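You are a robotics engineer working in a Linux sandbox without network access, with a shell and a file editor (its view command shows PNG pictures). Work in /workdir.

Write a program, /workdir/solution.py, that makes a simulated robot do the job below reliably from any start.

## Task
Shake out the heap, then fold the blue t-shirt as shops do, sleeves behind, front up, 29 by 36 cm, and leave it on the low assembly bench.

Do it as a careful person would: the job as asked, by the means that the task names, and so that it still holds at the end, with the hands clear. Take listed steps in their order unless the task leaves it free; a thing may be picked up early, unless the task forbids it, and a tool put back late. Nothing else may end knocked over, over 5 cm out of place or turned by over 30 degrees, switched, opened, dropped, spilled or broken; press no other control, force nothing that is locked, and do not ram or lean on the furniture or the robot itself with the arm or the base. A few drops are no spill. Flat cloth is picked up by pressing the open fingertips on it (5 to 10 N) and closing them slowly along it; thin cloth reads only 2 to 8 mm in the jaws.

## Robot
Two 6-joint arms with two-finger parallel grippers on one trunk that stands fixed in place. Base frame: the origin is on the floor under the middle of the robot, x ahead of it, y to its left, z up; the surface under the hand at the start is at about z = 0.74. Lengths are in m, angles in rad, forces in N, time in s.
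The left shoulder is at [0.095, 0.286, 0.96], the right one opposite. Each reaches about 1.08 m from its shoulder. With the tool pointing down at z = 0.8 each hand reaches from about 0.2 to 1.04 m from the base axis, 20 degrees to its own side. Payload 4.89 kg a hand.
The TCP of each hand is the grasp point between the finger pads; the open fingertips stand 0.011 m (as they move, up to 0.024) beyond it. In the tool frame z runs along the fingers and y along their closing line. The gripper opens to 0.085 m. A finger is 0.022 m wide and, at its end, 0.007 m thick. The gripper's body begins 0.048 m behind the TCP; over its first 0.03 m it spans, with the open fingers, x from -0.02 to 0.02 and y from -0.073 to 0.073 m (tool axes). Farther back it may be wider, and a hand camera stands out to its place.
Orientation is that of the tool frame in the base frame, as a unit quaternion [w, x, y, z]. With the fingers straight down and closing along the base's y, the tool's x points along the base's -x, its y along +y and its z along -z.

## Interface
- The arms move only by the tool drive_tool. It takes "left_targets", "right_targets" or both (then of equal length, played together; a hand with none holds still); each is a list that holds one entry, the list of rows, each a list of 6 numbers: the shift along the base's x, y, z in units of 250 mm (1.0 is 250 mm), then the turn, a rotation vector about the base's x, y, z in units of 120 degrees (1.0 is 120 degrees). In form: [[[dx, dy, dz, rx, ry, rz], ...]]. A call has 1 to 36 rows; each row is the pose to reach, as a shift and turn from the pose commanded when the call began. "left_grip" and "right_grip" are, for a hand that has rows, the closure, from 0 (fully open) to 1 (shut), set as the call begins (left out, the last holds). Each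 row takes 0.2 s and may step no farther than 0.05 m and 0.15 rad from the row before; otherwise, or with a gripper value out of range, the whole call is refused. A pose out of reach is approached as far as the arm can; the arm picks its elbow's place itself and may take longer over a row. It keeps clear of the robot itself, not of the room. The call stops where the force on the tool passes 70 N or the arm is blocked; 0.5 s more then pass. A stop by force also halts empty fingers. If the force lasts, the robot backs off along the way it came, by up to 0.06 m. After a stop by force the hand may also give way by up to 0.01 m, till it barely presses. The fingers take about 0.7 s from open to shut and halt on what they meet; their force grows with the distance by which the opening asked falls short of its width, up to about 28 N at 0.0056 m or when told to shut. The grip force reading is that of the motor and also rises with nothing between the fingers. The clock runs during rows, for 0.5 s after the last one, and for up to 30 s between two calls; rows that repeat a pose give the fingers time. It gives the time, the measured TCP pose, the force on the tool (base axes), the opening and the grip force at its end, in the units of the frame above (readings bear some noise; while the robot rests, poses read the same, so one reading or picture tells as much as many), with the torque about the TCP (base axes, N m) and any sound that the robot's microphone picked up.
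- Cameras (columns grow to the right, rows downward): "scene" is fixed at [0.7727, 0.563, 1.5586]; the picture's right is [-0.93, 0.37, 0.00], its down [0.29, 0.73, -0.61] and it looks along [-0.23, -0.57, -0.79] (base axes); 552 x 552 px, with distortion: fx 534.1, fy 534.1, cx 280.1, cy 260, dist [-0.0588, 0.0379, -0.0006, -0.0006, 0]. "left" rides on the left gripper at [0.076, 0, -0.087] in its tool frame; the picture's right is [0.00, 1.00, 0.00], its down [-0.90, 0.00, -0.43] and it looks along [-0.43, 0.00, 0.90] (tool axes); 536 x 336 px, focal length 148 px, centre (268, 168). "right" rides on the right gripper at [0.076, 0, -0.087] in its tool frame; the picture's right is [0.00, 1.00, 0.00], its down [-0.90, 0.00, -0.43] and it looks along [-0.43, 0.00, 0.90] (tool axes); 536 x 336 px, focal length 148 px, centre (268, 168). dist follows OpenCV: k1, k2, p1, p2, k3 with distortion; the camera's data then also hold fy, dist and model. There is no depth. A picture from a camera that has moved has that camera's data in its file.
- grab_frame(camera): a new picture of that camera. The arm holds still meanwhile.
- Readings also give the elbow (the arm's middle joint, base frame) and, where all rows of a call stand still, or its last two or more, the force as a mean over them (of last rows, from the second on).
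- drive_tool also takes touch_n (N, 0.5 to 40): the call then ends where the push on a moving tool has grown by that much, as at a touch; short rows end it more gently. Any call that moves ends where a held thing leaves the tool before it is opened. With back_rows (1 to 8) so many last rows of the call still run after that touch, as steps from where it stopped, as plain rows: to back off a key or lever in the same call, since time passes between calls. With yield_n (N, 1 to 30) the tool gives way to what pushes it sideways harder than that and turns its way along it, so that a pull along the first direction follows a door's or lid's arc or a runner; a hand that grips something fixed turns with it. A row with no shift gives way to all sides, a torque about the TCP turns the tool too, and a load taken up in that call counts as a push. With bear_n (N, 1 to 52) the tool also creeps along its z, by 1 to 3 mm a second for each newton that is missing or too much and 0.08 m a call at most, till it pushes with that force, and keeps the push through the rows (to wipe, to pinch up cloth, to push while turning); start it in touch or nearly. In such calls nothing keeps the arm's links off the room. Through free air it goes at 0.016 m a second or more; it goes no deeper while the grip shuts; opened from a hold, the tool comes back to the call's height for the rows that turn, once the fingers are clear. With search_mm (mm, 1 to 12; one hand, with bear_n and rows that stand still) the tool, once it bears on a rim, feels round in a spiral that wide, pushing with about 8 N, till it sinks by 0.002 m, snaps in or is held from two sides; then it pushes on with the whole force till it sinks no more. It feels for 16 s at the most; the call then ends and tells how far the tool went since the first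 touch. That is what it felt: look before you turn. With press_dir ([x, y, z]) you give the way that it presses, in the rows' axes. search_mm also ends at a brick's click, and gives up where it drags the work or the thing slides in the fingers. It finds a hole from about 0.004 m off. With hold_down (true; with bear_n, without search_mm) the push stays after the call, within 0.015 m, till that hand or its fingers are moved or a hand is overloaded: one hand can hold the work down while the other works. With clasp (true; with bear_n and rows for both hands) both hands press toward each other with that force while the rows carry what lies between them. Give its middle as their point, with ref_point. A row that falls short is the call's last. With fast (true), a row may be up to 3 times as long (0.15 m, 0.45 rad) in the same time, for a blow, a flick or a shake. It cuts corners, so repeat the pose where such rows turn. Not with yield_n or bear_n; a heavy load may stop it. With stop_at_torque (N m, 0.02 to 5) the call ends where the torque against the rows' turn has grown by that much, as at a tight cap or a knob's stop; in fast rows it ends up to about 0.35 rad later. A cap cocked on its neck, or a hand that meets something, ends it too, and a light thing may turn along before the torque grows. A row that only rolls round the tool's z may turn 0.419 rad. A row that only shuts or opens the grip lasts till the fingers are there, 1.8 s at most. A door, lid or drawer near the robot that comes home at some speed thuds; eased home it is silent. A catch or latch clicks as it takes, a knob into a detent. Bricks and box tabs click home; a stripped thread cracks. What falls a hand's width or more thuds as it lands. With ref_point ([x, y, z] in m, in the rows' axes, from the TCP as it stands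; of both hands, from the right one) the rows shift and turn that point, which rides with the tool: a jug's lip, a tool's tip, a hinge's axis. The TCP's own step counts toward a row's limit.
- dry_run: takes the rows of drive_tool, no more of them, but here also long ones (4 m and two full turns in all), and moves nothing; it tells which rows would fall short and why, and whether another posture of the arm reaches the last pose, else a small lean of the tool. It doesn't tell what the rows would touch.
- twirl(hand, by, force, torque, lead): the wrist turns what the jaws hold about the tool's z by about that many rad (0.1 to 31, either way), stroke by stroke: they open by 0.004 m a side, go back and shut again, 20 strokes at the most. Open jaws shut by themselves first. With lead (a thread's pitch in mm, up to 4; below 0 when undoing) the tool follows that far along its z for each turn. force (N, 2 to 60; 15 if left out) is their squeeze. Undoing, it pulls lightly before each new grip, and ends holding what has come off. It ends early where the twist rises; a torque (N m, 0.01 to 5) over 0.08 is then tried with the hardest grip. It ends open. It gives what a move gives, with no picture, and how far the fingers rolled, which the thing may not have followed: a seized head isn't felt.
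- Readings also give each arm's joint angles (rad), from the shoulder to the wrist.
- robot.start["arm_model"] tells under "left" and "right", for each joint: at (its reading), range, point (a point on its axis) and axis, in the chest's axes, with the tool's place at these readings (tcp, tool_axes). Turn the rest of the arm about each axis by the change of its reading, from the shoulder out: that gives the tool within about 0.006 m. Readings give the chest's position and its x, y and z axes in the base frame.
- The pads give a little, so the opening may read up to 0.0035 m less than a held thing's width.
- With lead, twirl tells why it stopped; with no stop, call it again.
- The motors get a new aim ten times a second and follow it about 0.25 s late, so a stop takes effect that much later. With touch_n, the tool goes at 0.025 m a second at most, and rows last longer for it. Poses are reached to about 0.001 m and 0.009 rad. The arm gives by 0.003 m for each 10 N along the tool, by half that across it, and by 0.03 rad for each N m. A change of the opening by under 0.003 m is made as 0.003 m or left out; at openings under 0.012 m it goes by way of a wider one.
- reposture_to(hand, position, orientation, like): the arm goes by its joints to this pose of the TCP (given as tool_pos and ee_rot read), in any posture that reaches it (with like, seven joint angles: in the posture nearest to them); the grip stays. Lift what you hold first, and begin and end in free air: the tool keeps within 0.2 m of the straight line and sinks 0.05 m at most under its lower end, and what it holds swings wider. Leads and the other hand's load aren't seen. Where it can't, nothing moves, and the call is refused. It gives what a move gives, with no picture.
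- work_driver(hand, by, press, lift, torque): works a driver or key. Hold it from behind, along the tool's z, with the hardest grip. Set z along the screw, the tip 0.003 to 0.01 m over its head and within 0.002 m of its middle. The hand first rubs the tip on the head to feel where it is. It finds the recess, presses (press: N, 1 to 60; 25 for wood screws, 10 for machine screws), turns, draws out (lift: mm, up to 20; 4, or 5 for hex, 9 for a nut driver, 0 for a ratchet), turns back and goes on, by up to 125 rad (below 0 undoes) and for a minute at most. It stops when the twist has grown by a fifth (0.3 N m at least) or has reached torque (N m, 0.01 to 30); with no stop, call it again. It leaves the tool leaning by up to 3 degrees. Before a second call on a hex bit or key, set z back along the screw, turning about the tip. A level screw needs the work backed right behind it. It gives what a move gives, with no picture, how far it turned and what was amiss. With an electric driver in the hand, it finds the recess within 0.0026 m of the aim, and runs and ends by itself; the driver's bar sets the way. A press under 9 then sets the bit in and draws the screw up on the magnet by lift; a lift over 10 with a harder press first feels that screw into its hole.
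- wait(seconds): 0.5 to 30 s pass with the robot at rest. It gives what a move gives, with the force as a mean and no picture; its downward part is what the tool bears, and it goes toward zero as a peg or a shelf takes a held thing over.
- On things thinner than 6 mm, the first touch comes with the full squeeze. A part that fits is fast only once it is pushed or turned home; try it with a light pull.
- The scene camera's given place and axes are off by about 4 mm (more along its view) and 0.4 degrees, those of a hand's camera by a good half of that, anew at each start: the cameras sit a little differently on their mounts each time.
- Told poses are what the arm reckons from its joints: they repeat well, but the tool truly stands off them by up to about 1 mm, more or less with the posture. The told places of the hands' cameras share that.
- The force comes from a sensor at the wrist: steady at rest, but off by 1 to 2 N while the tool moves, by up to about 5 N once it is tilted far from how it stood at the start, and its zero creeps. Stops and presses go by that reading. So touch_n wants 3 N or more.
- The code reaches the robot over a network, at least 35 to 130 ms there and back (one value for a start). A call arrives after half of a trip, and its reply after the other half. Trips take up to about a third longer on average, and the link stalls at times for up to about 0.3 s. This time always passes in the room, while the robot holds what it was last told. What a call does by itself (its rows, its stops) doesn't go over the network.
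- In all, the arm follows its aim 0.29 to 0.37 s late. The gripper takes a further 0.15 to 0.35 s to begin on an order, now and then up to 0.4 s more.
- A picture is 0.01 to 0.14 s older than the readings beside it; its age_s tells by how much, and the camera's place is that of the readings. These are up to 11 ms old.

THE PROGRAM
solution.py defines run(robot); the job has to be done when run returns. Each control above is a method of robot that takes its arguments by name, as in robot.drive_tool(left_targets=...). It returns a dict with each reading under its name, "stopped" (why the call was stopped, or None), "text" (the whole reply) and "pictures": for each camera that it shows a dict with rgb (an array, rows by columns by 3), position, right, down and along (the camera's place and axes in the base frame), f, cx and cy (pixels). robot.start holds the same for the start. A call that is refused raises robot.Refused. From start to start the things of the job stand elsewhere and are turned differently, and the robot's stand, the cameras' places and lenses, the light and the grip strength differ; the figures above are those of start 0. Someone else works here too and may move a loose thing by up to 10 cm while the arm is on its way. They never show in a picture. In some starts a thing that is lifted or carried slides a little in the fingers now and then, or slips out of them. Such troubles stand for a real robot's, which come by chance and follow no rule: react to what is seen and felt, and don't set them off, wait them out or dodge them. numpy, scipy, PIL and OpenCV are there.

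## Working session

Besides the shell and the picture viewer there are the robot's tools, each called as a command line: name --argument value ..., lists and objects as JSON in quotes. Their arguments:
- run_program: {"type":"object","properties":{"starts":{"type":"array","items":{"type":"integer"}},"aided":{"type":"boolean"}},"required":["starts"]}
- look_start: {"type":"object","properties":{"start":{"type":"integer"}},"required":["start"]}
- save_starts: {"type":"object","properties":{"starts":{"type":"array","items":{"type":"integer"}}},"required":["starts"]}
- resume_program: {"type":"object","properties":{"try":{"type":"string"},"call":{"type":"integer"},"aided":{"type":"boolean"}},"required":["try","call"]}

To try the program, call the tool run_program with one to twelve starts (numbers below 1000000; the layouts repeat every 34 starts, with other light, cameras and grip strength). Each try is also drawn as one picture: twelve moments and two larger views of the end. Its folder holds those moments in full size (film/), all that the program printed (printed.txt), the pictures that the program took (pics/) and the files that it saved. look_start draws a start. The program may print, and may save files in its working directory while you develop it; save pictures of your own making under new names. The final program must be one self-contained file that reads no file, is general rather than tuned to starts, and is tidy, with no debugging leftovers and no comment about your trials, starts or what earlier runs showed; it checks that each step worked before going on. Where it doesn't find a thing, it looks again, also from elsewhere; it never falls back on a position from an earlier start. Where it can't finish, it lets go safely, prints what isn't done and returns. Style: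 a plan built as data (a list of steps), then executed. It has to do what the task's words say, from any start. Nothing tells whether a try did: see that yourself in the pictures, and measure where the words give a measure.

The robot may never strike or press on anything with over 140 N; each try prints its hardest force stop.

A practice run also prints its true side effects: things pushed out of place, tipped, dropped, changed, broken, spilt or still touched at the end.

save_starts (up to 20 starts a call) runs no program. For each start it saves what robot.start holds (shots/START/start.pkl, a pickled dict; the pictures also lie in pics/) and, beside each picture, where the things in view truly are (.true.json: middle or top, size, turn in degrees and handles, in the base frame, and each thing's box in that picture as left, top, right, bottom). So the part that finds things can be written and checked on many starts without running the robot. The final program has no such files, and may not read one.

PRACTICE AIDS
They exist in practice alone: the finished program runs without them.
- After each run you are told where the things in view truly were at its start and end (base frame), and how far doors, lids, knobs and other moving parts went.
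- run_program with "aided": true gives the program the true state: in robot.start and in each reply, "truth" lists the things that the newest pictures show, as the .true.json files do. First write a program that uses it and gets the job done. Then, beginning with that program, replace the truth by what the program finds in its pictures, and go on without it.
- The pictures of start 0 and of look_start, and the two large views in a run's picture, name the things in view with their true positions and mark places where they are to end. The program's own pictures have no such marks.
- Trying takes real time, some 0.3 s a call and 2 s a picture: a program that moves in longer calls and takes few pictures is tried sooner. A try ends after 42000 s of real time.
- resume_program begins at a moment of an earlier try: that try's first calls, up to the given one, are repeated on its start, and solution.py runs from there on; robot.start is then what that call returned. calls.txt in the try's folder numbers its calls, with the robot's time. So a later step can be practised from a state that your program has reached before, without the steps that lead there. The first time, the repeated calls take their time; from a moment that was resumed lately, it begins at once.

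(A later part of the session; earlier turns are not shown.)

```bash
cd /workdir; ls; ls runs | tail -20; wc -l src/*.py dev/*.py; cat src/a_head.py src/b_kin.py src/c_motion.py
```

```text
build.sh
dev
keep
pics
runs
shots
solution.py
src
src_old
start0
v
005_start32
005_start4
005_start9
006_start13
007_start0
007_start1
007_start3
007_start4
008_start13
009_start13
010_start10
010_start20
010_start29
010_start30
011_start12
011_start17
011_start2
011_start25
011_start3
011_start7
    43 src/a_head.py
   111 src/b_kin.py
   120 src/c_motion.py
   164 src/d_view.py
   177 src/e_work.py
   243 src/f_plan.py
    43 dev/chain.py
    11 dev/chain2.py
    18 dev/chain3.py
    41 dev/chain4.py
    20 dev/chain5.py
    13 dev/e1.py
    20 dev/e2.py
    69 dev/e3.py
    35 dev/e4.py
    27 dev/e5.py
    51 dev/feas.py
    24 dev/feas2.py
    15 dev/fitbody.py
    35 dev/fitcol.py
    30 dev/fitcol2.py
    21 dev/hang.py
    21 dev/heaps.py
    68 dev/lib0.py
    34 dev/mock0.py
    65 dev/mock1.py
    11 dev/mont.py
    16 dev/overview.py
    30 dev/p1.py
    15 dev/p2.py
    22 dev/p3.py
    68 dev/proxy.py
    19 dev/s1.py
    34 dev/util.py
    12 dev/v10.py
    13 dev/v11.py
    11 dev/v5.py
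    20 dev/v5b.py
     9 dev/v8.py
    11 dev/v9.py
     6 dev/var.py
  1816 total
"""Shake out a heaped t-shirt and fold it as shops do: sleeves behind, front up."""
from collections import Counter
from dataclasses import dataclass
from typing import Callable

import cv2
import numpy as np
from scipy import ndimage
from scipy.spatial import cKDTree
from scipy.spatial.transform import Rotation

HANDS = ("left", "right")
BENCH_Z, BENCH_DEPTH, TOTE_HEIGHT = 0.74, 0.8, 0.075
UP = np.array([0.0, 0.0, 1.0])


class Setback(Exception):
    """A step did not have the result that the next one needs."""


# ---------------------------------------------------------------- plane geometry

def unit(v):
    return np.asarray(v, float) / max(np.linalg.norm(v), 1e-9)


def heading(v):
    return float(np.arctan2(v[1], v[0]))


def toward(angle):
    return np.array([np.cos(angle), np.sin(angle)])


def wrap(angle, period=2 * np.pi):
    return (angle + period / 2) % period - period / 2


def above(xy, height):
    """The point at a height over the bench top."""
    return np.array([xy[0], xy[1], BENCH_Z + height])


# ---------------------------------------------------------------- arm geometry

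SIDE = {"left": 1.0, "right": -1.0}
ARM_BASE = {hand: np.array([0.06, 0.42 * SIDE[hand], 0.96]) for hand in HANDS}
UPPER_ARM, FOREARM, WRIST_OFFSET, WRIST_LINK, TOOL_LENGTH = 0.425, 0.3922, 0.1335, 0.0999, 0.2422
ARM_RADII = np.repeat([0.068, 0.092, 0.057, 0.101, 0.068, 0.05, 0.042, 0.054], [1, 1, 6, 1, 2, 5, 4, 2])
WRIST_SPHERES = slice(14, 17)
ARM_CLEARANCES = (0.07, 0.05, 0.03)
MAX_TWIST, LOW_REACH = 2.0, 0.985
GRIPPER_SPHERES = np.array([(0.076, 0, -0.1, 0.028), (0, 0.055, -0.065, 0.02), (0, -0.055, -0.065, 0.02),
                            (0, 0, -0.11, 0.04), (0, 0, -0.17, 0.045), (0, 0, -0.24, 0.06)])
FINGERS_DOWN = Rotation.from_matrix(np.diag([-1.0, 1.0, -1.0]))
LEANS = np.array([(a, b, 0.0) for a in range(-15, 16) for b in range(-15, 16) if np.hypot(a, b) <= 15]) * 0.08


def tool_turn(yaw=0.0, lean=0.0):
    """Fingers down and closing across the direction yaw, their tips swung toward it by lean."""
    return Rotation.from_euler("ZY", np.stack(np.broadcast_arrays(yaw, np.negative(lean)), -1)) * FINGERS_DOWN


def yaw_of(turn):
    return heading(turn.apply([0.0, 1.0, 0.0])) - np.pi / 2


def outward(hand, position):
    return heading(position[:2] - ARM_BASE[hand][:2])


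def postures(hand, position, turns):
    """For each turn of the tool at a position: whether it is reached with ease, and spheres that cover the arm."""
    def dot(a, b):
        return np.sum(a * b, axis=-1, keepdims=True)

    mirror = np.array([1.0, SIDE[hand], 1.0])
    axes = turns.as_matrix().reshape(-1, 3, 3)
    tool_x, tool_z = axes[:, :, 0] * mirror, axes[:, :, 2] * mirror
    tcp = (position - ARM_BASE[hand]) * mirror
    wrist = tcp - TOOL_LENGTH * tool_z
    radius = np.hypot(wrist[:, :1], wrist[:, 1:2])
    pan = np.arctan2(wrist[:, 1:2], wrist[:, :1]) + np.arcsin(np.minimum(WRIST_OFFSET / radius, 1.0))
    ahead = np.hstack([np.cos(pan), np.sin(pan), 0 * pan])
    aside = np.cross(UP, ahead)
    link = dot(tool_z, ahead) * UP - tool_z[:, 2:] * ahead
    link /= np.sqrt(dot(link, link)) + 1e-9
    offset = WRIST_OFFSET * aside
    forearm_end = wrist - WRIST_LINK * link + offset
    span = np.sqrt(dot(forearm_end, forearm_end))
    roll = np.arctan2(dot(link, np.cross(tool_x, tool_z)), -dot(link, tool_x))
    bend = np.arccos(np.clip((UPPER_ARM ** 2 + span ** 2 - FOREARM ** 2) / (2 * UPPER_ARM * span), -1, 1))
    slope = np.arctan2(forearm_end[:, 2:], dot(forearm_end, ahead)) + bend
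    elbow = UPPER_ARM * (np.cos(slope) * ahead + np.sin(slope) * UP)
    reached = ((radius > 0.27) & (wrist[:, :1] > 0.19) & (np.abs(dot(tool_z, aside)) < 0.92)
               & (span > 0.19) & (span < 0.803) & (np.abs(roll) < 2.9))
    spheres = ([-0.3 * offset, -1.15 * offset] + [part * elbow - offset for part in np.linspace(0.15, 0.9, 6)]
               + [elbow - part * offset for part in (1.15, 0.55)]
               + [elbow + part * (forearm_end - elbow) for part in np.linspace(0, 1, 5)]
               + [forearm_end - offset / 2, forearm_end - offset - 0.02 * link]
               + [wrist + along * tool_z for along in (-0.025, 0.03, 0.08, 0.13, 0.18)])
    return reached[:, 0], np.stack(spheres, axis=1) * mirror + ARM_BASE[hand]


def cheapest_turns(options, clearance):
    """Of each hand's (position, turns, costs), the pair that is reached and keeps the arms apart, or None."""
    usable = []
    for hand in HANDS:
        position, turns, costs = options[hand]
        reached, spheres = postures(hand, position, turns)
        order = np.argsort(costs)
        order = order[reached[order] | (len(costs) == 1)]
        usable.append((order, costs[order], spheres[order]))
    (left, left_costs, left_spheres), (right, right_costs, right_spheres) = usable
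    limits = (ARM_RADII[:, None] + ARM_RADII + clearance) ** 2
    best, least = None, np.inf
    for index, cost, spheres in zip(left, left_costs, left_spheres):
        others = right_spheres[:np.searchsorted(right_costs, least - cost)]
        if not len(others):
            break
        gaps = np.sum(others ** 2, axis=2, keepdims=True) + np.sum(spheres ** 2, axis=1) - 2 * others @ spheres.T
        clear = np.flatnonzero(np.all(gaps > limits, axis=(1, 2)))
        if len(clear):
            best, least = (index, right[clear[0]]), cost + right_costs[clear[0]]
    return best and {hand: options[hand][1][index] for hand, index in zip(HANDS, best)}


def crowding(hand, position, turns, right_bound):
    """For each turn, how deep the gripper, its camera or the wrist come into the bench or a tote beyond right_bound."""
    gripper = position + GRIPPER_SPHERES[:, :3] @ turns.as_matrix().transpose(0, 2, 1)
    centres = np.concatenate([gripper, postures(hand, position, turns)[1][:, WRIST_SPHERES]], axis=1)
    radii = np.r_[GRIPPER_SPHERES[:, 3], ARM_RADII[WRIST_SPHERES] + 0.015]
    over_bench = centres[..., 2] - radii - BENCH_Z
    off_tote = np.maximum(over_bench - TOTE_HEIGHT, centres[..., 1] - radii - right_bound)
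    return np.maximum(0.01 - np.minimum(over_bench, off_tote), 0).max(axis=1)


def fixed_option(position, turn):
    return position, Rotation.concatenate([turn]), np.zeros(1)


def lean_options(position, turn):
    return position, Rotation.from_rotvec(LEANS) * turn, np.sum(LEANS ** 2, axis=1)


def pinch_options(hand, xy, closing):
    """Turns that put both fingertips on the bench at xy, the cheapest upright and closing along a direction."""
    off, lean = (grid.ravel() for grid in np.meshgrid(np.arange(24) * np.pi / 12, np.arange(-8, 8) * 0.1))
    yaw = closing + np.pi / 2 + off
    twist = np.abs(wrap(yaw - outward(hand, xy)))
    costs = 0.25 * wrap(off, np.pi) ** 2 + lean ** 2 + 0.012 * twist ** 2
    return above(xy, 0.02), tool_turn(yaw, lean)[twist < MAX_TWIST], costs[twist < MAX_TWIST]


# ---------------------------------------------------------------- moving the hands

ROW_TIME, ROW_SHIFT, ROW_TURN, MAX_ROWS = 0.2, 0.25, np.radians(120), 36
PLAIN_ROW, FAST_ROW = (0.049, 0.14), (0.148, 0.43)
FULL_OPENING, EMPTY_OPENING = 0.085, 0.0012


@dataclass
class Waypoint:
    position: np.ndarray
    turn: Rotation
    speed: float = 0.45


class Arms:
    """Both arms, driven through waypoints in the base frame."""

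    def __init__(self, robot):
        self.robot = robot
        self.readings = robot.start
        self.right_bound = -np.inf

    def position(self, hand):
        return np.array(self.readings[hand + "_tool_pos"], float)

    def turn(self, hand):
        return Rotation.from_quat(np.roll(self.readings[hand + "_ee_rot"], -1))

    def poses(self, hands):
        return {hand: (self.position(hand), self.turn(hand)) for hand in hands}

    def distance_to(self, poses):
        return max(np.linalg.norm(self.position(hand) - position) for hand, (position, _) in poses.items())

    def holds(self, hand):
        return EMPTY_OPENING < self.readings[hand + "_gripper_width"] < 0.03

    def picture(self, camera):
        return self.robot.grab_frame(camera=camera)["pictures"][camera]

    def drive(self, rows, openings=None, **options):
        """One call of drive_tool; gives the reason if it stopped early."""
        for hand in rows:
            options[hand + "_targets"] = [np.asarray(rows[hand], float).tolist()]
        for hand, opening in (openings or {}).items():
            options[hand + "_grip"] = 1.0 - opening / FULL_OPENING
        try:
            self.readings = self.robot.drive_tool(**options)
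        except self.robot.Refused as refusal:
            raise Setback(f"a move was refused: {refusal}") from refusal
        return self.readings["stopped"]

    def stay(self, hands, rows, opening=None, **options):
        openings = None if opening is None else dict.fromkeys(hands, opening)
        return self.drive({hand: np.zeros((rows, 6)) for hand in hands}, openings, **options)

    def choose(self, options):
        """The cheapest turns for the hands that have options, while any other hand stays where it is."""
        options = {hand: (position, turns, costs + 40 * crowding(hand, position, turns, self.right_bound))
                   for hand, (position, turns, costs) in options.items()}
        options = {hand: options.get(hand) or fixed_option(self.position(hand), self.turn(hand)) for hand in HANDS}
        return next(filter(None, (cheapest_turns(options, clearance) for clearance in ARM_CLEARANCES)), None)

    def leaned(self, poses):
        """The poses, with the tools leaning as far as reach and the room between the arms demand."""
        turns = self.choose({hand: lean_options(*pose) for hand, pose in poses.items()})
        return {hand: (position, turns[hand] if turns else turn) for hand, (position, turn) in poses.items()}

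    def poses_along(self, routes, limits):
        """Row by row, the poses of the hands on routes of equally many waypoints."""
        poses = [self.poses(routes)]
        for leg in zip(*routes.values()):
            goal = {hand: (w.position, w.turn) for hand, w in zip(routes, leg)}
            step = min(w.speed for w in leg) * ROW_TIME
            for pose in between(poses[-1], self.leaned(goal), step, 0.8 * limits[1]):
                poses += between(poses[-1], self.leaned(pose), *limits)
        return poses

    def follow(self, routes, openings=None, touch=None):
        """Move the hands together through their waypoints, or with touch until they meet that force."""
        options, limits = ({"touch_n": touch}, PLAIN_ROW) if touch else ({"fast": True}, FAST_ROW)
        poses, shortfalls = self.poses_along(routes, limits), 0
        while len(poses) > 1:
            rows = rows_of_call(poses)
            count = min(map(len, rows.values()))
            stopped = self.drive(rows, openings, **options)
            if stopped and touch:
                return
            if stopped or shortfalls > 3:
                raise Setback(stopped or "a hand does not get to its place")
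            if self.distance_to(poses[count]) > 0.015:
                shortfalls += 1
                count = min(np.argmin([self.distance_to(pose) for pose in poses[:count + 1]]) + 2, len(poses) - 1)
                here = self.poses(routes)
                poses[count:count + 1] = [here] + between(here, poses[count], *limits)
            poses, openings = poses[count:], None


def rows_of_call(poses):
    """As many of the poses after the first as one call takes, as rows of drive_tool."""
    rows = {hand: [] for hand in poses[0]}
    for pose in poses[1:MAX_ROWS + 1]:
        for hand, (position, turn) in poses[0].items():
            rows[hand].append(np.r_[(pose[hand][0] - position) / ROW_SHIFT,
                                    (pose[hand][1] * turn.inv()).as_rotvec() / ROW_TURN])
        if any(np.linalg.norm(rows[hand][-1][3:]) > 1.2 for hand in rows):
            break
    return rows


def between(start, goal, step, turn_step):
    """Evenly spaced poses of the hands after start, up to and with goal."""
    shifts = {hand: goal[hand][0] - start[hand][0] for hand in goal}
    turns = {hand: (goal[hand][1] * start[hand][1].inv()).as_rotvec() for hand in goal}
    count = int(np.ceil(max(max(np.linalg.norm(shifts[hand]) / step, np.linalg.norm(turns[hand]) / turn_step, 1)
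                            for hand in goal)))
    return [{hand: (start[hand][0] + part * shifts[hand], Rotation.from_rotvec(part * turns[hand]) * start[hand][1])
             for hand in goal} for part in np.arange(1, count + 1) / count]
```

```bash
cd /workdir; cat src/d_view.py
```

```text
# ---------------------------------------------------------------- seeing the bench

CELL = 0.004
GRID = np.stack(np.meshgrid(np.arange(0.1, 1.25, CELL), np.arange(-0.6, 1.3, CELL), indexing="ij"), axis=-1)
OWN_FINGERS = np.array([(20, 336), (114, 229), (170, 222), (201, 183), (227, 183), (220, 232), (212, 252), (323, 252),
                        (315, 232), (309, 183), (335, 183), (365, 222), (421, 229), (516, 336)], np.int32)


def onto_bench(pictures, height=0.005):
    """Hand camera pictures as one view of GRID from above: its colours, and where it has any."""
    colours, seen = np.zeros(GRID.shape[:2] + (3,), np.float32), np.zeros(GRID.shape[:2], bool)
    for picture in pictures:
        rays = np.dstack([GRID, np.full(seen.shape, BENCH_Z + height)]) - picture["position"]
        depth = np.maximum(rays @ picture["along"], 1e-3)
        column, row = ((picture[centre] - 0.5 + picture["f"] * (rays @ picture[axis]) / depth).astype(np.float32)
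                       for centre, axis in (("cx", "right"), ("cy", "down")))
        free = cv2.fillPoly(np.ones(picture["rgb"].shape[:2], np.float32), [OWN_FINGERS], 0)
        fresh = (cv2.remap(free, column, row, cv2.INTER_LINEAR) > 0.99) & ~seen
        colours[fresh] = cv2.remap(picture["rgb"].astype(np.float32), column, row, cv2.INTER_LINEAR)[fresh]
        seen |= fresh
    return colours, seen


def within(x_range, y_range):
    return np.all((GRID > [x_range[0], y_range[0]]) & (GRID < [x_range[1], y_range[1]]), axis=-1)


def largest(mask, counted=True):
    """The connected part of a mask that has the most counted cells."""
    labels, _ = ndimage.label(mask)
    sizes = np.bincount(labels[mask & counted], minlength=1)
    return mask & (labels == np.argmax(sizes))


@dataclass
class Lane:
    """The free stretch of the bench: the x of its near edge and the y of the nearest things to the right and left."""
    near: float
    right: float
    left: float

    def at(self, ahead, aside):
        """The place so far from the near edge and from the right bound."""
        return np.array([self.near + ahead, self.right + aside])

    def contains(self, xy, margin):
        x, y = np.moveaxis(xy, -1, 0)
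        return ((x > self.near + 0.01) & (x < self.near + BENCH_DEPTH - 0.08)
                & (y > self.right + margin) & (y < self.left - margin))


class View:
    """What hand camera pictures show on the bench: the cloth, its white print and the free lane."""

    def __init__(self, pictures):
        self.camera = pictures[0]["position"]
        colours, self.seen = onto_bench(pictures)
        red, green, blue = np.moveaxis(np.log(cv2.GaussianBlur(colours, (0, 0), 0.7) + 6), -1, 0)
        middle = self.seen & within((0.36, 0.95), (-0.1, 0.8))
        if not middle.any():
            raise Setback("the bench is not in view")
        plain = middle & (blue - red < np.percentile((blue - red)[middle], 15) + 0.15)
        self.blueness, self.greenness, self.brightness = (
            channel - np.median(channel[plain]) for channel in (blue - red, green - (red + blue) / 2, green))
        bluish = ndimage.binary_opening(self.seen & (self.blueness > 0.22), np.ones((3, 3)))
        pale = self.seen & (self.brightness > 0.25)
        cloth = largest(bluish, middle)
        self.cloth = ndimage.binary_fill_holes(cloth | (pale & ndimage.binary_closing(cloth, np.ones((17, 17)))))
        self.print = GRID[self.cloth & pale]
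        self.cells = GRID[self.cloth]
        self.area = len(self.cells) * CELL ** 2
        self.outline = GRID[self.cloth & ~ndimage.binary_erosion(self.cloth)]
        self.tree = cKDTree(self.cells)
        self.shows_print = len(self.print) * CELL ** 2 > 0.004

    def shows_all_cloth(self):
        return self.area > 0.02 and self.seen[ndimage.binary_dilation(self.cloth, iterations=2)].all()

    def pointedness(self, points, radius):
        """The share of a disc round each point that is free of cloth: 0.5 at an edge, 0.75 at a square corner."""
        return 1 - self.tree.query_ball_point(points, radius, return_length=True) * CELL ** 2 / (np.pi * radius ** 2)

    def corner(self, direction, points=None):
        """The pointed place of the outline that lies farthest in a direction."""
        points = self.outline if points is None else points
        return points[np.argmax(points @ unit(direction) + 0.08 * self.pointedness(points, 0.04))]

    def nearest_in_reach(self, hand, place):
        beyond = np.maximum(np.linalg.norm(self.outline - ARM_BASE[hand][:2], axis=1) - LOW_REACH, 0)
        return self.outline[np.argmin(np.linalg.norm(self.outline - place, axis=1) + 10 * beyond)]

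    def inside(self, tip, depth=0.022):
        """The place on the cloth a little way in from a tip."""
        return tip + depth * unit(self.cells[self.tree.query_ball_point(tip, 0.05)].mean(axis=0) - tip)

    def near_edge(self):
        """The x of the last straight line across the view before the plain bench top begins."""
        bare = (ndimage.binary_erosion(self.seen, iterations=3) & within((0.15, 0.48), (-0.1, 0.8))
                & ~ndimage.binary_dilation(self.cloth, iterations=8))
        steps = sum(np.abs(ndimage.uniform_filter1d(np.roll(channel, -2, 0) - np.roll(channel, 2, 0), 15, axis=1))
                    for channel in (self.brightness, self.blueness))
        share = np.sum((steps > 0.05) & bare, axis=1) / np.maximum(np.sum(bare, axis=1), 60)
        return max(GRID[share >= 0.6, 0, 0], default=None)

    def lane(self, near):
        """White things are taken to be as high as a tote, and so to stand nearer to the camera than they seem."""
        others = (ndimage.binary_erosion(self.seen & ~self.cloth, iterations=5)
                  & within((near + 0.03, near + BENCH_DEPTH - 0.06), (-1, 2)))
        coloured = others & ((np.abs(self.blueness) > 0.2) | (np.abs(self.greenness) > 0.1))
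        darkest = ndimage.minimum_filter(np.where(others, self.brightness, np.inf), 13)
        brightest = ndimage.maximum_filter(np.where(others, self.brightness, -np.inf), 13)
        white = (others & (self.brightness > np.maximum(np.maximum(darkest + 0.3, brightest - 0.12), 0.3))
                 & ~ndimage.binary_dilation(coloured, iterations=8))
        ys, middle = GRID[0, :, 1], self.camera[1]
        nearer = 1 - TOTE_HEIGHT / (self.camera[2] - BENCH_Z)
        taken = np.r_[ys[coloured.sum(axis=0) >= 3], middle + nearer * (ys[white.sum(axis=0) >= 3] - middle)]
        return Lane(near, max(taken[taken < middle], default=middle - 0.5),
                    min(taken[taken > middle], default=middle + 0.5))


class Sheet:
    """The cloth measured from its near end: v runs from the middle of that end away from the robot, u to the left."""

    def __init__(self, view):
        self.across = np.array([0.0, 1.0])
        for _ in range(2):
            self.along = np.array([self.across[1], -self.across[0]])
            self.corners = {hand: view.corner(SIDE[hand] * self.across - self.along) for hand in HANDS}
            self.across = unit(self.corners["left"] - self.corners["right"])
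        self.along = np.array([self.across[1], -self.across[0]])
        self.origin = (self.corners["left"] + self.corners["right"]) / 2
        self.u, self.v = self.local(view.cells).T
        self.length = self.v.max()
        self.end_width = np.linalg.norm(self.corners["left"] - self.corners["right"])
        self.print = self.local(view.print).mean(axis=0) if view.shows_print else None

    def local(self, points):
        return (points - self.origin) @ np.array([self.across, self.along]).T

    def place(self, u, v):
        return self.origin + u * self.across + v * self.along

    def sides(self, v):
        """The u of the right and the left edge."""
        return span(self.u[np.abs(self.v - v) < CELL])

    def ends(self, u):
        """The v of the near and the far edge."""
        return span(self.v[np.abs(self.u - u) < CELL])

    def widths(self, start, end):
        return np.array([np.diff(self.sides(v))[0] for v in np.arange(start, end, 0.02)])

    def has_square_end(self):
        """Whether the near end is straight, faces the robot and has parallel sides."""
        sags = [self.ends(u)[0] for u in np.linspace(-0.4, 0.4, 9) * self.end_width]
        flare = self.widths(0.05, 0.26) - self.end_width
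        return bool(self.along[0] > 0.9 and np.all(np.abs(sags) < 0.035) and np.all((flare > -0.04) & (flare < 0.1)))


def span(values):
    return (values.min() - CELL / 4, values.max() + CELL / 4) if len(values) else (np.nan, np.nan)
```

```bash
cd /workdir; cat src/e_work.py
```

```text
# ---------------------------------------------------------------- handling cloth

PINCH_OPENING, PINCH_FORCE, TAUT_FORCE = 0.05, 7.0, 3.5
LANE_MARGIN = 0.075
APPROACH_HEIGHTS = {"left": (0.26, 0.11, 0.04, 0.028), "right": (0.13, 0.05, 0.033, 0.028)}
RETREAT_HEIGHTS = {"left": 0.2, "right": 0.13}
PARKED = Waypoint(above((0.42, -0.34), 0.36), tool_turn(0.55), 0.7)
VIEWPOINTS = ((0.58, 0.0, 0.0), (0.58, -0.13, 0.12), (0.56, 0.13, 0.12), (0.5, -0.3, -0.1), (0.5, 0.3, -0.1))


class Worker:
    """The moves that the steps of the plan are made of; each raises Setback if it goes wrong."""

    def __init__(self, robot):
        self.arms = Arms(robot)
        self.lane = None
        self.grips = {}

    def time(self):
        return self.arms.readings["time_s"]

    def look_from(self, x, y, lean):
        self.arms.follow({"left": [Waypoint(above((x, y), 0.62), tool_turn(0.0, lean), 0.7)], "right": [PARKED]},
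                         dict.fromkeys(HANDS, FULL_OPENING))
        return self.arms.picture("left")

    def survey(self):
        """Look down on the bench, from more places if need be, until the whole shirt and its lane are seen."""
        near, middle = (self.lane.near, (self.lane.right + self.lane.left) / 2 - 0.03) if self.lane else (0.19, 0.35)
        pictures = []
        for x, aside, lean in VIEWPOINTS:
            pictures.append(self.look_from(x, middle + aside, lean + 1.25 * (near - 0.245)))
            view = View(pictures)
            edge = self.lane.near if self.lane else view.near_edge()
            if edge and view.shows_all_cloth():
                break
        if not edge or view.area < 0.01:
            raise Setback("the shirt is not to be seen on the bench")
        self.lane = View(pictures[:1]).lane(edge)
        self.arms.right_bound = self.lane.right
        return view

    def pinch(self, spots, closing=None):
        """Press the open fingertips on the cloth and close them, by default across the line between the spots."""
        if closing is None:
            closing = heading(spots["left"] - spots["right"]) + np.pi / 2
        turns = self.arms.choose({hand: pinch_options(hand, spot, closing) for hand, spot in spots.items()})
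        if not turns:
            raise Setback("the place to pinch is out of reach")
        self.arms.follow({hand: [Waypoint(above(spot, height), turns[hand], speed)
                                 for height, speed in zip(APPROACH_HEIGHTS[hand], (0.7, 0.5, 0.36, 0.1))]
                          for hand, spot in spots.items()}, dict.fromkeys(spots, PINCH_OPENING))
        self.arms.stay(spots, 3, bear_n=PINCH_FORCE, press_dir=[0, 0, -1])
        self.arms.stay(spots, 1, 0.0, bear_n=PINCH_FORCE, press_dir=[0, 0, -1])
        self.grips.update({hand: turns[hand] for hand in spots})
        self.check_grips()

    def check_grips(self):
        for hand in self.grips:
            if not self.arms.holds(hand):
                raise Setback(f"the {hand} hand has no cloth")

    def carry(self, paths, touch=None):
        """Move the cloth along each hand's path of (xy, height, speed)."""
        self.arms.follow({hand: [Waypoint(above(xy, height), self.grips[hand], speed) for xy, height, speed in path]
                          for hand, path in paths.items()}, touch=touch)
        self.check_grips()

    def where(self, hand):
        position = self.arms.position(hand)
        return position[:2], position[2] - BENCH_Z

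    def gap(self):
        return np.linalg.norm(self.arms.position("left") - self.arms.position("right"))

    def lift(self, places, height):
        """Raise the cloth off the bench and take it to places, the tools upright and turning with its edge."""
        swivel = 0.0
        if len(places) == 2:
            swivel = wrap(heading(places["left"] - places["right"])
                          - heading(self.arms.position("left") - self.arms.position("right")))
        routes = {}
        for hand, place in places.items():
            xy, now = self.where(hand)
            twist = wrap(yaw_of(self.grips[hand]) - outward(hand, xy)) + swivel
            twist = np.clip(twist + outward(hand, xy) - outward(hand, place), -MAX_TWIST, MAX_TWIST)
            routes[hand] = [Waypoint(above(xy, max(now, RETREAT_HEIGHTS[hand])), self.grips[hand], 0.35)]
            self.grips[hand] = tool_turn(outward(hand, place) + twist)
            routes[hand].append(Waypoint(above(place, height), self.grips[hand], 0.5))
        self.arms.follow(routes)
        self.check_grips()

    def spread(self, middle, height, length):
        """Hang the cloth between the hands, across the lane, and stretch it."""
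        gap = min(self.gap() - 0.01, length)
        self.lift({hand: np.add(middle, [0, SIDE[hand] * gap / 2]) for hand in HANDS}, height)
        self.stretch(length)

    def stretch(self, length):
        """Draw the hands apart until the cloth is taut or they are that far apart, then ease off."""
        slack = length - self.gap()
        if slack < 0.02:
            return
        line = unit(self.where("left")[0] - self.where("right")[0])
        for shift, touch in ((slack / 2, TAUT_FORCE), (-0.006, None)):
            self.carry({hand: [(self.where(hand)[0] + SIDE[hand] * shift * line, self.where(hand)[1], 0.1)]
                        for hand in HANDS}, touch)

    def shake(self):
        self.arms.follow({hand: [Waypoint(position - dip * UP, turn, 0.74) for dip in (0.11, 0.11, 0, 0) * 2]
                          for hand, (position, turn) in self.arms.poses(self.grips).items()})
        self.check_grips()

    def lay(self, path, lean=0.0):
        """Move both hands abreast along a path of (x, height, speed); on their way down they close in to the lane."""
        routes = {}
        for hand in HANDS:
            y = self.where(hand)[0][1]
            ys = np.clip(y, self.lane.right + LANE_MARGIN, self.lane.left - LANE_MARGIN), y
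            routes[hand] = [Waypoint(above((x, np.interp(height, (0.06, 0.45), ys)), height),
                                     Rotation.from_rotvec([0, -lean * (height > 0.5), 0]) * self.grips[hand], speed)
                            for x, height, speed in path]
        self.arms.follow(routes)
        self.check_grips()

    def lay_line(self, spots, out, drag):
        """Lower the hands outward, to some way beyond the spots."""
        path = ((drag - 0.09, 0.11, 0.25), (drag - 0.01, 0.05, 0.2), (drag, 0.035, 0.1))
        self.carry({hand: [(spot + shift * out, height, speed) for shift, height, speed in path]
                    for hand, spot in spots.items()})

    def release(self):
        hands, self.grips = list(self.grips), {}
        self.arms.stay(hands, 1, 0.04)
        self.arms.follow({hand: [Waypoint(above(self.where(hand)[0], RETREAT_HEIGHTS[hand]), self.arms.turn(hand), 0.3)]
                          for hand in hands})

    def pinch_trail_end(self, expected):
        """With the right hand, find and pinch the end of the cloth that trails from the left one."""
        for back in (0.14, 0.0):
            lookout = expected - [0.03, back]
            self.arms.follow({"right": [Waypoint(above(lookout, 0.28), tool_turn(1.2, 0.4), 0.7)]})
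            view = View([self.arms.picture("right")])
            if view.area < 0.005:
                continue
            tip = view.corner([0, -1])
            if view.seen[np.linalg.norm(GRID - tip, axis=-1) < 0.03].all() and self.lane.contains(tip, 0.03):
                spot = view.inside(tip, 0.018)
                return self.pinch({"right": spot}, heading(spot - tip) + np.pi / 2)
        raise Setback("the end of the trail is not in view")

    def pinch_again(self, places):
        """Pinch the corners that were put down at these places."""
        view, spots = self.survey(), {}
        for hand, place in places.items():
            nearby = view.outline[np.linalg.norm(view.outline - place, axis=1) < 0.08]
            if not len(nearby):
                raise Setback("a corner is not where it was put down")
            spots[hand] = view.inside(view.corner(place - view.cells.mean(axis=0), nearby), 0.028)
        self.pinch(spots)

    def let_go(self):
        """Put down in the lane whatever is still held, and open the hands."""
        for hand in [hand for hand in self.grips if not self.arms.holds(hand)]:
            xy, height = self.where(hand)
            away = [Waypoint(above(xy, max(height, 0.2)), self.arms.turn(hand), 0.3)] + [PARKED] * (hand == "right")
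            self.grips.pop(hand)
            self.arms.follow({hand: away}, {hand: PINCH_OPENING})
        if self.grips:
            low, high = self.lane.at(0.12, 0.12), (self.lane.near + 0.65, self.lane.left - 0.15)
            places = {hand: np.clip(self.where(hand)[0], low, high) for hand in self.grips}
            try:
                self.carry({hand: [(xy, self.where(hand)[1], 0.4), (xy, 0.08, 0.4)] for hand, xy in places.items()})
            finally:
                self.release()
```

```bash
cd /workdir; cat src/f_plan.py; cat dev/var.py dev/proxy.py build.sh
```

```text
# ---------------------------------------------------------------- the steps

PACKET_WIDTH, PACKET_LENGTH = 0.29, 0.36
SHIRT_LENGTH, HEM_WIDTH, PRINT_HEIGHT = 0.675, 0.47, 0.437
STRIP_WIDTH = PACKET_WIDTH - 0.02
FOLD_BULGE = 0.012
LANDS_FIRST = np.array([-0.4, -0.2])
TIME_LIMIT = 520.0


def reach_ahead(y, radius):
    """The largest x at which the right hand is within a radius of its arm's base."""
    base = ARM_BASE["right"]
    return base[0] + np.sqrt(max(radius ** 2 - (y - base[1]) ** 2, 0.1))


def lay_away(lane, length, drop):
    """Spread and shake the cloth, which hangs by drop, then lay it down with its lower end toward the robot."""
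    middle = min((lane.right + lane.left) / 2, lane.right + LANE_MARGIN + length / 2)
    end = min(lane.near + 0.66, reach_ahead(lane.right + LANE_MARGIN, LOW_REACH - 0.02))
    landing = max(end - drop + 0.06, lane.near + 0.1)
    path = [(landing, drop, 0.35), (end, drop + landing - end, 0.35), (end, 0.05, 0.3)]
    return [(Worker.spread, (max(landing - 0.15, 0.29), middle), drop + 0.11, length), (Worker.shake,),
            (Worker.lay, path), (Worker.release,)]


def lay_flat(lane):
    """Swing the shirt out by its hem, and draw the hem back to the near edge as the collar lands."""
    y = lane.right + 0.11
    far = min(reach_ahead(y, 0.9), 0.8)
    start = min(far - 0.12, 0.62)
    path = [(start, 0.71, 0.4), (start - 0.22, 0.7, 0.56), (far, 0.7, 0.74), (far + 0.02, 0.69, 0.74), (far + 0.04, 0.64, 0.74),
            (far + 0.06, 0.52, 0.74), (far + 0.03, 0.4, 0.74), (lane.near + 0.12, 0.09, 0.4),
            (lane.near + 0.04, 0.035, 0.2)]
    return [(Worker.spread, (start, y + 0.22), 0.73, HEM_WIDTH - 0.03), (Worker.lay, path, 0.6), (Worker.release,)]


def shake_out(view, lane, attempt):
    """Hang the shirt by a tip and shake it, take its lowest corner as well, and lay it out between the two."""
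    tips = view.outline[lane.contains(view.outline, 0.06)]
    if not len(tips):
        return None
    offsets = tips - view.cells.mean(axis=0)
    scores = view.pointedness(tips, 0.06) + 0.3 * np.linalg.norm(offsets, axis=1)
    if attempt:
        scores += offsets @ LANDS_FIRST
    if attempt % 3 == 2:
        scores -= np.linalg.norm(tips - tips[np.argmax(scores)], axis=1) < 0.12
    tip = tips[np.argmax(scores)]
    spot = view.inside(tip, 0.018)
    start = np.array([lane.near + 0.2, min(max(lane.right - 0.06, 0.0), lane.left - 0.78)])
    trail = [(start + [0, aside], height, 0.4) for aside, height in ((0.1, 0.87), (0.56, 0.43), (0.66, 0.38))]
    return [(Worker.pinch, {"left": spot}, heading(spot - tip) + np.pi / 2), (Worker.lift, {"left": start}, 0.9),
            (Worker.shake,), (Worker.carry, {"left": trail}), (Worker.pinch_trail_end, start + [0, 0.25]),
            *lay_away(lane, 0.77, 0.48)]


def sleeve_end(view, ends):
    """Of the two ends of the triangle's base, the index of the blunter one."""
    return int(np.argmin(view.pointedness(ends, 0.3)))


def spread_sleeves(view, lane, _):
    """Laid out by a diagonal, the shirt is a triangle with one sleeve at its near tip and one at the blunter end."""
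    ends = [view.corner([0.7, SIDE[hand]]) for hand in HANDS]
    base = ends[0] - ends[1]
    nearward = unit([-base[1], base[0]])
    depths = (view.cells - ends[0]) @ nearward
    if view.area < 0.15 or np.linalg.norm(base) < 0.5 or depths.max() < 0.3:
        return None
    if np.ptp(view.cells[depths > depths.max() - 0.1] @ unit(base)) < 0.42:
        index = sleeve_end(view, ends)
        ends = [ends[index], view.corner(nearward + 0.4 * unit(ends[1 - index] - ends[index]))]
    if np.linalg.norm(ends[0] - ends[1]) < 0.48:
        return None
    ends.sort(key=lambda end: -end[1])
    return [(Worker.pinch, {hand: view.inside(view.nearest_in_reach(hand, end)) for hand, end in zip(HANDS, ends)}),
            *lay_away(lane, 0.68, 0.55)]


def hem_spots(view):
    sheet = Sheet(view)
    if sheet.has_square_end() and abs(sheet.end_width - HEM_WIDTH) < 0.06 and sheet.length > 0.38:
        return {hand: view.inside(corner, 0.028) for hand, corner in sheet.corners.items()}
    return None


def turn_over(view, lane, _):
    """With the back up, put the hem down along the right side and take its corners in the other hands."""
    spots = hem_spots(view)
    if not spots or view.shows_print:
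        return None
    y = max(lane.right + 0.1, 0.03)
    places = {"left": np.array([lane.near + 0.07, y]), "right": np.array([lane.near + 0.46, y])}
    over = {"left": np.array([lane.near + 0.2, y + 0.5]), "right": np.array([lane.near + 0.28, y + 0.13])}
    return [(Worker.pinch, spots), (Worker.lift, over, 0.55),
            (Worker.carry, {hand: [(xy, 0.36, 0.4)] for hand, xy in over.items()}),
            (Worker.lift, {hand: xy + [0, 0.08] for hand, xy in places.items()}, 0.16),
            (Worker.carry, {hand: [(xy, 0.04, 0.25)] for hand, xy in places.items()}), (Worker.release,),
            (Worker.pinch_again, {"left": places["right"], "right": places["left"]}), *lay_flat(lane)]


def flatten(view, lane, _):
    """With the front up, lay the shirt flat by its hem."""
    spots = hem_spots(view)
    return spots and view.shows_print and [(Worker.pinch, spots), *lay_flat(lane)]


def front_up_sheet(view):
    """The sheet, if the shirt lies at about its full length with the print up and the hem toward the robot."""
    sheet = Sheet(view)
    if (view.shows_print and sheet.has_square_end() and -0.07 < sheet.print[1] - PRINT_HEIGHT < 0.035
            and sheet.length - sheet.print[1] > SHIRT_LENGTH - PRINT_HEIGHT - 0.035):
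        return sheet
    return None


def fold_under(sheet, side, hem_u, shoulder_u, inward, drag):
    """Lift the shirt by a lengthwise line, so that the part beyond it hangs, and lay the line down over that part."""
    spots = {"left": sheet.place(shoulder_u, sheet.ends(shoulder_u)[1] - 0.03),
             "right": sheet.place(hem_u, sheet.ends(hem_u)[0] + 0.03)}
    out = SIDE[side] * sheet.across
    raised = {"left": [(spots["left"] - 0.02 * out, 0.1, 0.25), (spots["left"] - inward[0] * out, 0.22, 0.25)],
              "right": [(spots["right"] - 0.01 * out, 0.06, 0.25), (spots["right"] - inward[1] * out, 0.13, 0.25)]}
    length = SHIRT_LENGTH - 0.08
    ends = {"left": spots["right"] + length * unit(spots["left"] - spots["right"]), "right": spots["right"]}
    short = length - np.linalg.norm(spots["left"] - spots["right"]) > 0.02 and sheet.print[1] < PRINT_HEIGHT - 0.01
    return [(Worker.pinch, spots), (Worker.carry, raised), *[(Worker.stretch, length)] * bool(short),
            (Worker.lay_line, (ends if short else spots), out, drag), (Worker.release,)]


def fold_right(view, lane, _):
    """Fold the right side and its sleeve under, and draw the shirt to the right of the lane."""
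    sheet = front_up_sheet(view)
    if not sheet or abs(sheet.end_width - HEM_WIDTH) > 0.04 or abs(sheet.print[0]) > 0.035:
        return None
    u = FOLD_BULGE - STRIP_WIDTH / 2
    room = min(sheet.place(u, v)[1] for v in (0.0, SHIRT_LENGTH)) - lane.right - 0.085
    return fold_under(sheet, "right", u, u + 1.3 * sheet.print[0], (0.07, 0.0), np.clip(room, 0.05, 0.2))


def folded_edge(sheet):
    """The straight line of the right edge, as u of v, if that side is folded under."""
    vs = np.arange(0.06, sheet.length - 0.1, 0.02)
    us = np.array([sheet.sides(v)[0] for v in vs])
    edge = np.poly1d(np.polyfit(vs, us, 1))
    straight = np.abs(us - edge(vs)).max() < 0.025
    return edge if straight and abs(sheet.print[0] - edge(sheet.print[1]) - STRIP_WIDTH / 2) < 0.035 else None


def fold_left(view, lane, _):
    """Fold the left side and its sleeve under, along a line parallel to the right edge."""
    sheet = front_up_sheet(view)
    edge = sheet and folded_edge(sheet)
    if edge is None or sheet.widths(0.05, sheet.length - 0.1).max() < STRIP_WIDTH + 0.05:
        return None
    hem_u, shoulder_u = edge([0.03, sheet.length - 0.05]) + STRIP_WIDTH - FOLD_BULGE / 2
    return fold_under(sheet, "left", hem_u, shoulder_u, (0.17, 0.12), 0.015)


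def fold_across(view, lane, _):
    """Lift the strip by its middle and lay it down with the hem half under the chest."""
    sheet = front_up_sheet(view)
    if not sheet or np.abs(sheet.widths(0.05, sheet.length - 0.1) - STRIP_WIDTH).max() > 0.05:
        return None
    v = sheet.length - PACKET_LENGTH
    spots = {hand: sheet.place(u - 0.03 * SIDE[hand], v) for hand, u in zip(("right", "left"), sheet.sides(v))}
    path = CROSS()
    return [(Worker.pinch, spots),
            (Worker.carry, {hand: [(spot + ahead * sheet.along, height, speed) for ahead, height, speed in path]
                            for hand, spot in spots.items()}), (Worker.release,)]


def packet_size(view):
    """The width and length of the folded shirt, or None if it is not a square packet with the print on top."""
    sheet = Sheet(view)
    if not view.shows_print or sheet.length < 0.25:
        return None
    width, length = np.ptp(sheet.u), np.ptp(sheet.v)
    neat = (abs(width - PACKET_WIDTH) < 0.045 and abs(length - PACKET_LENGTH) < 0.04
            and view.area > 0.78 * width * length and abs(sheet.print[0]) < 0.04)
    return (width, length) if neat else None


@dataclass(frozen=True)
class Step:
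    """build(view, lane, attempt) gives the step's moves if the shirt lies ready for it."""
    name: str
    build: Callable
    attempts: int = 3


PLAN = [
    Step("shake out the heap", shake_out, attempts=12),
    Step("spread the sleeves", spread_sleeves, attempts=2),
    Step("turn the front up", turn_over),
    Step("lay the shirt flat", flatten),
    Step("fold the right side behind", fold_right),
    Step("fold the left side behind", fold_left),
    Step("fold the hem behind", fold_across),
]


# ---------------------------------------------------------------- running the plan

def next_step(view, lane, attempts):
    """The latest step of the plan that the shirt lies ready for, with its moves."""
    for step in reversed(PLAN):
        moves = attempts[step] < step.attempts and step.build(view, lane, attempts[step])
        if moves:
            return step, moves
    raise Setback("no step of the plan fits how the shirt lies")


def work(worker):
    """Look, do the next step and look again, until the shirt is folded; gives its size."""
    attempts = Counter()
    while True:
        view = worker.survey()
        size = packet_size(view)
        if size:
            return size
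        if worker.time() > TIME_LIMIT:
            raise Setback("the time is up")
        step, moves = next_step(view, worker.lane, attempts)
        if step is PLAN[0]:
            attempts = Counter({step: attempts[step]})
        attempts[step] += 1
        print(f"{worker.time():.0f} s: {step.name}")
        try:
            for move, *arguments in moves:
                move(worker, *arguments)
        except Setback as setback:
            print(f"  broken off: {setback}")
            worker.let_go()


def run(robot):
    try:
        width, length = work(Worker(robot))
        print(f"Done: the shirt lies folded, front up, {100 * width:.0f} by {100 * length:.0f} cm.")
    except Setback as setback:
        print(f"Not done: the shirt is not folded, as {setback}.")


VAR=[0]
def CROSS():
    if VAR[0]%2: return ((0.02, 0.12, 0.25), (0.14, 0.33, 0.3), (-0.14, 0.1, 0.25), (-0.21, 0.05, 0.2), (-0.22, 0.04, 0.1))
    return ((0.03, 0.1, 0.25), (0.16, 0.24, 0.3), (-0.14, 0.11, 0.25), (-0.23, 0.05, 0.2), (-0.24, 0.04, 0.1))


# ======== development wrapper
import time as _time, pickle as _pickle, traceback as _tb
_CAP=10000
_sleeve_end=sleeve_end
def sleeve_end(view, ends):
    if not P.truth: return _sleeve_end(view,ends)
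    oc=np.array(P.shirt()['own_corners'])[:,:2]
    d=[np.linalg.norm(oc[2:]-e,axis=1).min()-np.linalg.norm(oc[:2]-e,axis=1).min() for e in ends]
    note('sleeve_end mine',_sleeve_end(view,ends),'true',int(np.argmin(d)),view.pointedness(ends,0.3).round(3))
    return int(np.argmin(d))
def _wrap(name,before):
    f=getattr(Worker,name)
    def g(self,*a,**k):
        before(self,*a,**k); return f(self,*a,**k)
    g.__name__=name; setattr(Worker,name,g)
def _pinch(self,spots,closing=None):
    if P.truth and P.shirt():
        oc=np.array(P.shirt()['own_corners'])[:,:2]
        note('spots',{h:(np.round(s,3).tolist(),np.linalg.norm(oc-s,axis=1).round(2).tolist()) for h,s in spots.items()})
_wrap('pinch',_pinch)
for _n in ('lay','lay_line','pinch_trail_end'): _wrap(_n,lambda self,*a,**k:self.arms.picture('scene'))
_next_step=next_step
_count=Counter()
def next_step(view,lane,attempts):
    step,moves=_next_step(view,lane,attempts)
    note('STEP',step.name,np.round([lane.near,lane.right,lane.left],3),'area',round(view.area,3),'print',view.shows_print)
    _count[step.name]+=1
    if _count[step.name]>3 or (step is PLAN[0] and (_count[PLAN[2].name] or _count[PLAN[3].name])): raise KeyError('dev abort')
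    return step,moves
class _Proxy:
    def __init__(s, robot):
        s._r=robot; s.start=robot.start; s.Refused=robot.Refused; s.t0=_time.time(); s.n=0
        s.f=open('log.txt','w'); s.rec=[]; s.truth=robot.start.get('truth'); s.st=robot.start
        s.rec.append((0,'start',{}, {k:v for k,v in robot.start.items() if k!='pictures'}))
    def shirt(s):
        for t in s.truth or []:
            if 'shirt' in t['name']: return t
    def note(s,*a): print('   #',*a,file=s.f,flush=True)
    def __getattr__(s,name):
        fn=getattr(s._r,name)
        def call(**kw):
            who='/'.join(f.name for f in _tb.extract_stack()[-6:-1] if f.name not in('drive','follow','run','_run','picture','<module>','main','work','stay','look_from','g','<lambda>'))
            if _time.time()-s.t0>_CAP: raise KeyError('real time cap')
            try: res=fn(**kw)
            except s.Refused as e:
                s.note('REFUSED',who,e); raise
            s.n+=1
            if any('shirt' in t['name'] for t in res.get('truth') or []): s.truth=res['truth']
            s.rec.append((s.n,name,kw,{k:v for k,v in res.items() if k!='pictures'}))
            r3=lambda v,n=3:' '.join(f'{x:.{n}f}' for x in v)
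            if name=='grab_frame':
                t=s.shirt()
                print(s.n,'pic',kw['camera'],who,(t['lies_open'],t['own_corners'],t['neck']) if t else '',file=s.f,flush=True)
            elif 'left_tool_pos' in res:
                s.st=res; rows=len((kw.get('left_targets') or kw.get('right_targets') or [[]])[0])
                print(s.n,f"[{_time.time()-s.t0:.0f}] t={res['time_s']:.1f} {who} n={rows}",*[f"{h[0].upper()}({r3(res[h+'_tool_pos'])}) w{res[h+'_gripper_width']*1000:.1f} F({r3(res[h+'_force'],1)})" for h in HANDS if h+'_targets' in kw],*(['STOP',res['stopped'][:70]] if res['stopped'] else []),*(['SHORT'] if 'short' in res['text'] else []),res.get('sound',''),file=s.f,flush=True)
            return res
        return call
_run=run
def run(robot):
    global note,P
    P=p=_Proxy(robot); note=p.note
    VAR[0]=int(robot.start['pictures']['scene']['f']*10); note('VAR',VAR[0]%12)
    try: _run(p)
    except Exception: p.note(_tb.format_exc()); print('CRASH',_tb.format_exc()[-300:])
    _pickle.dump(p.rec,open('rec.pkl','wb'))
cd /workdir; cat src/*.py dev/var.py > /tmp/lib.py; cat src/*.py dev/var.py dev/proxy.py > solution.py; python3 -c "import solution"
```

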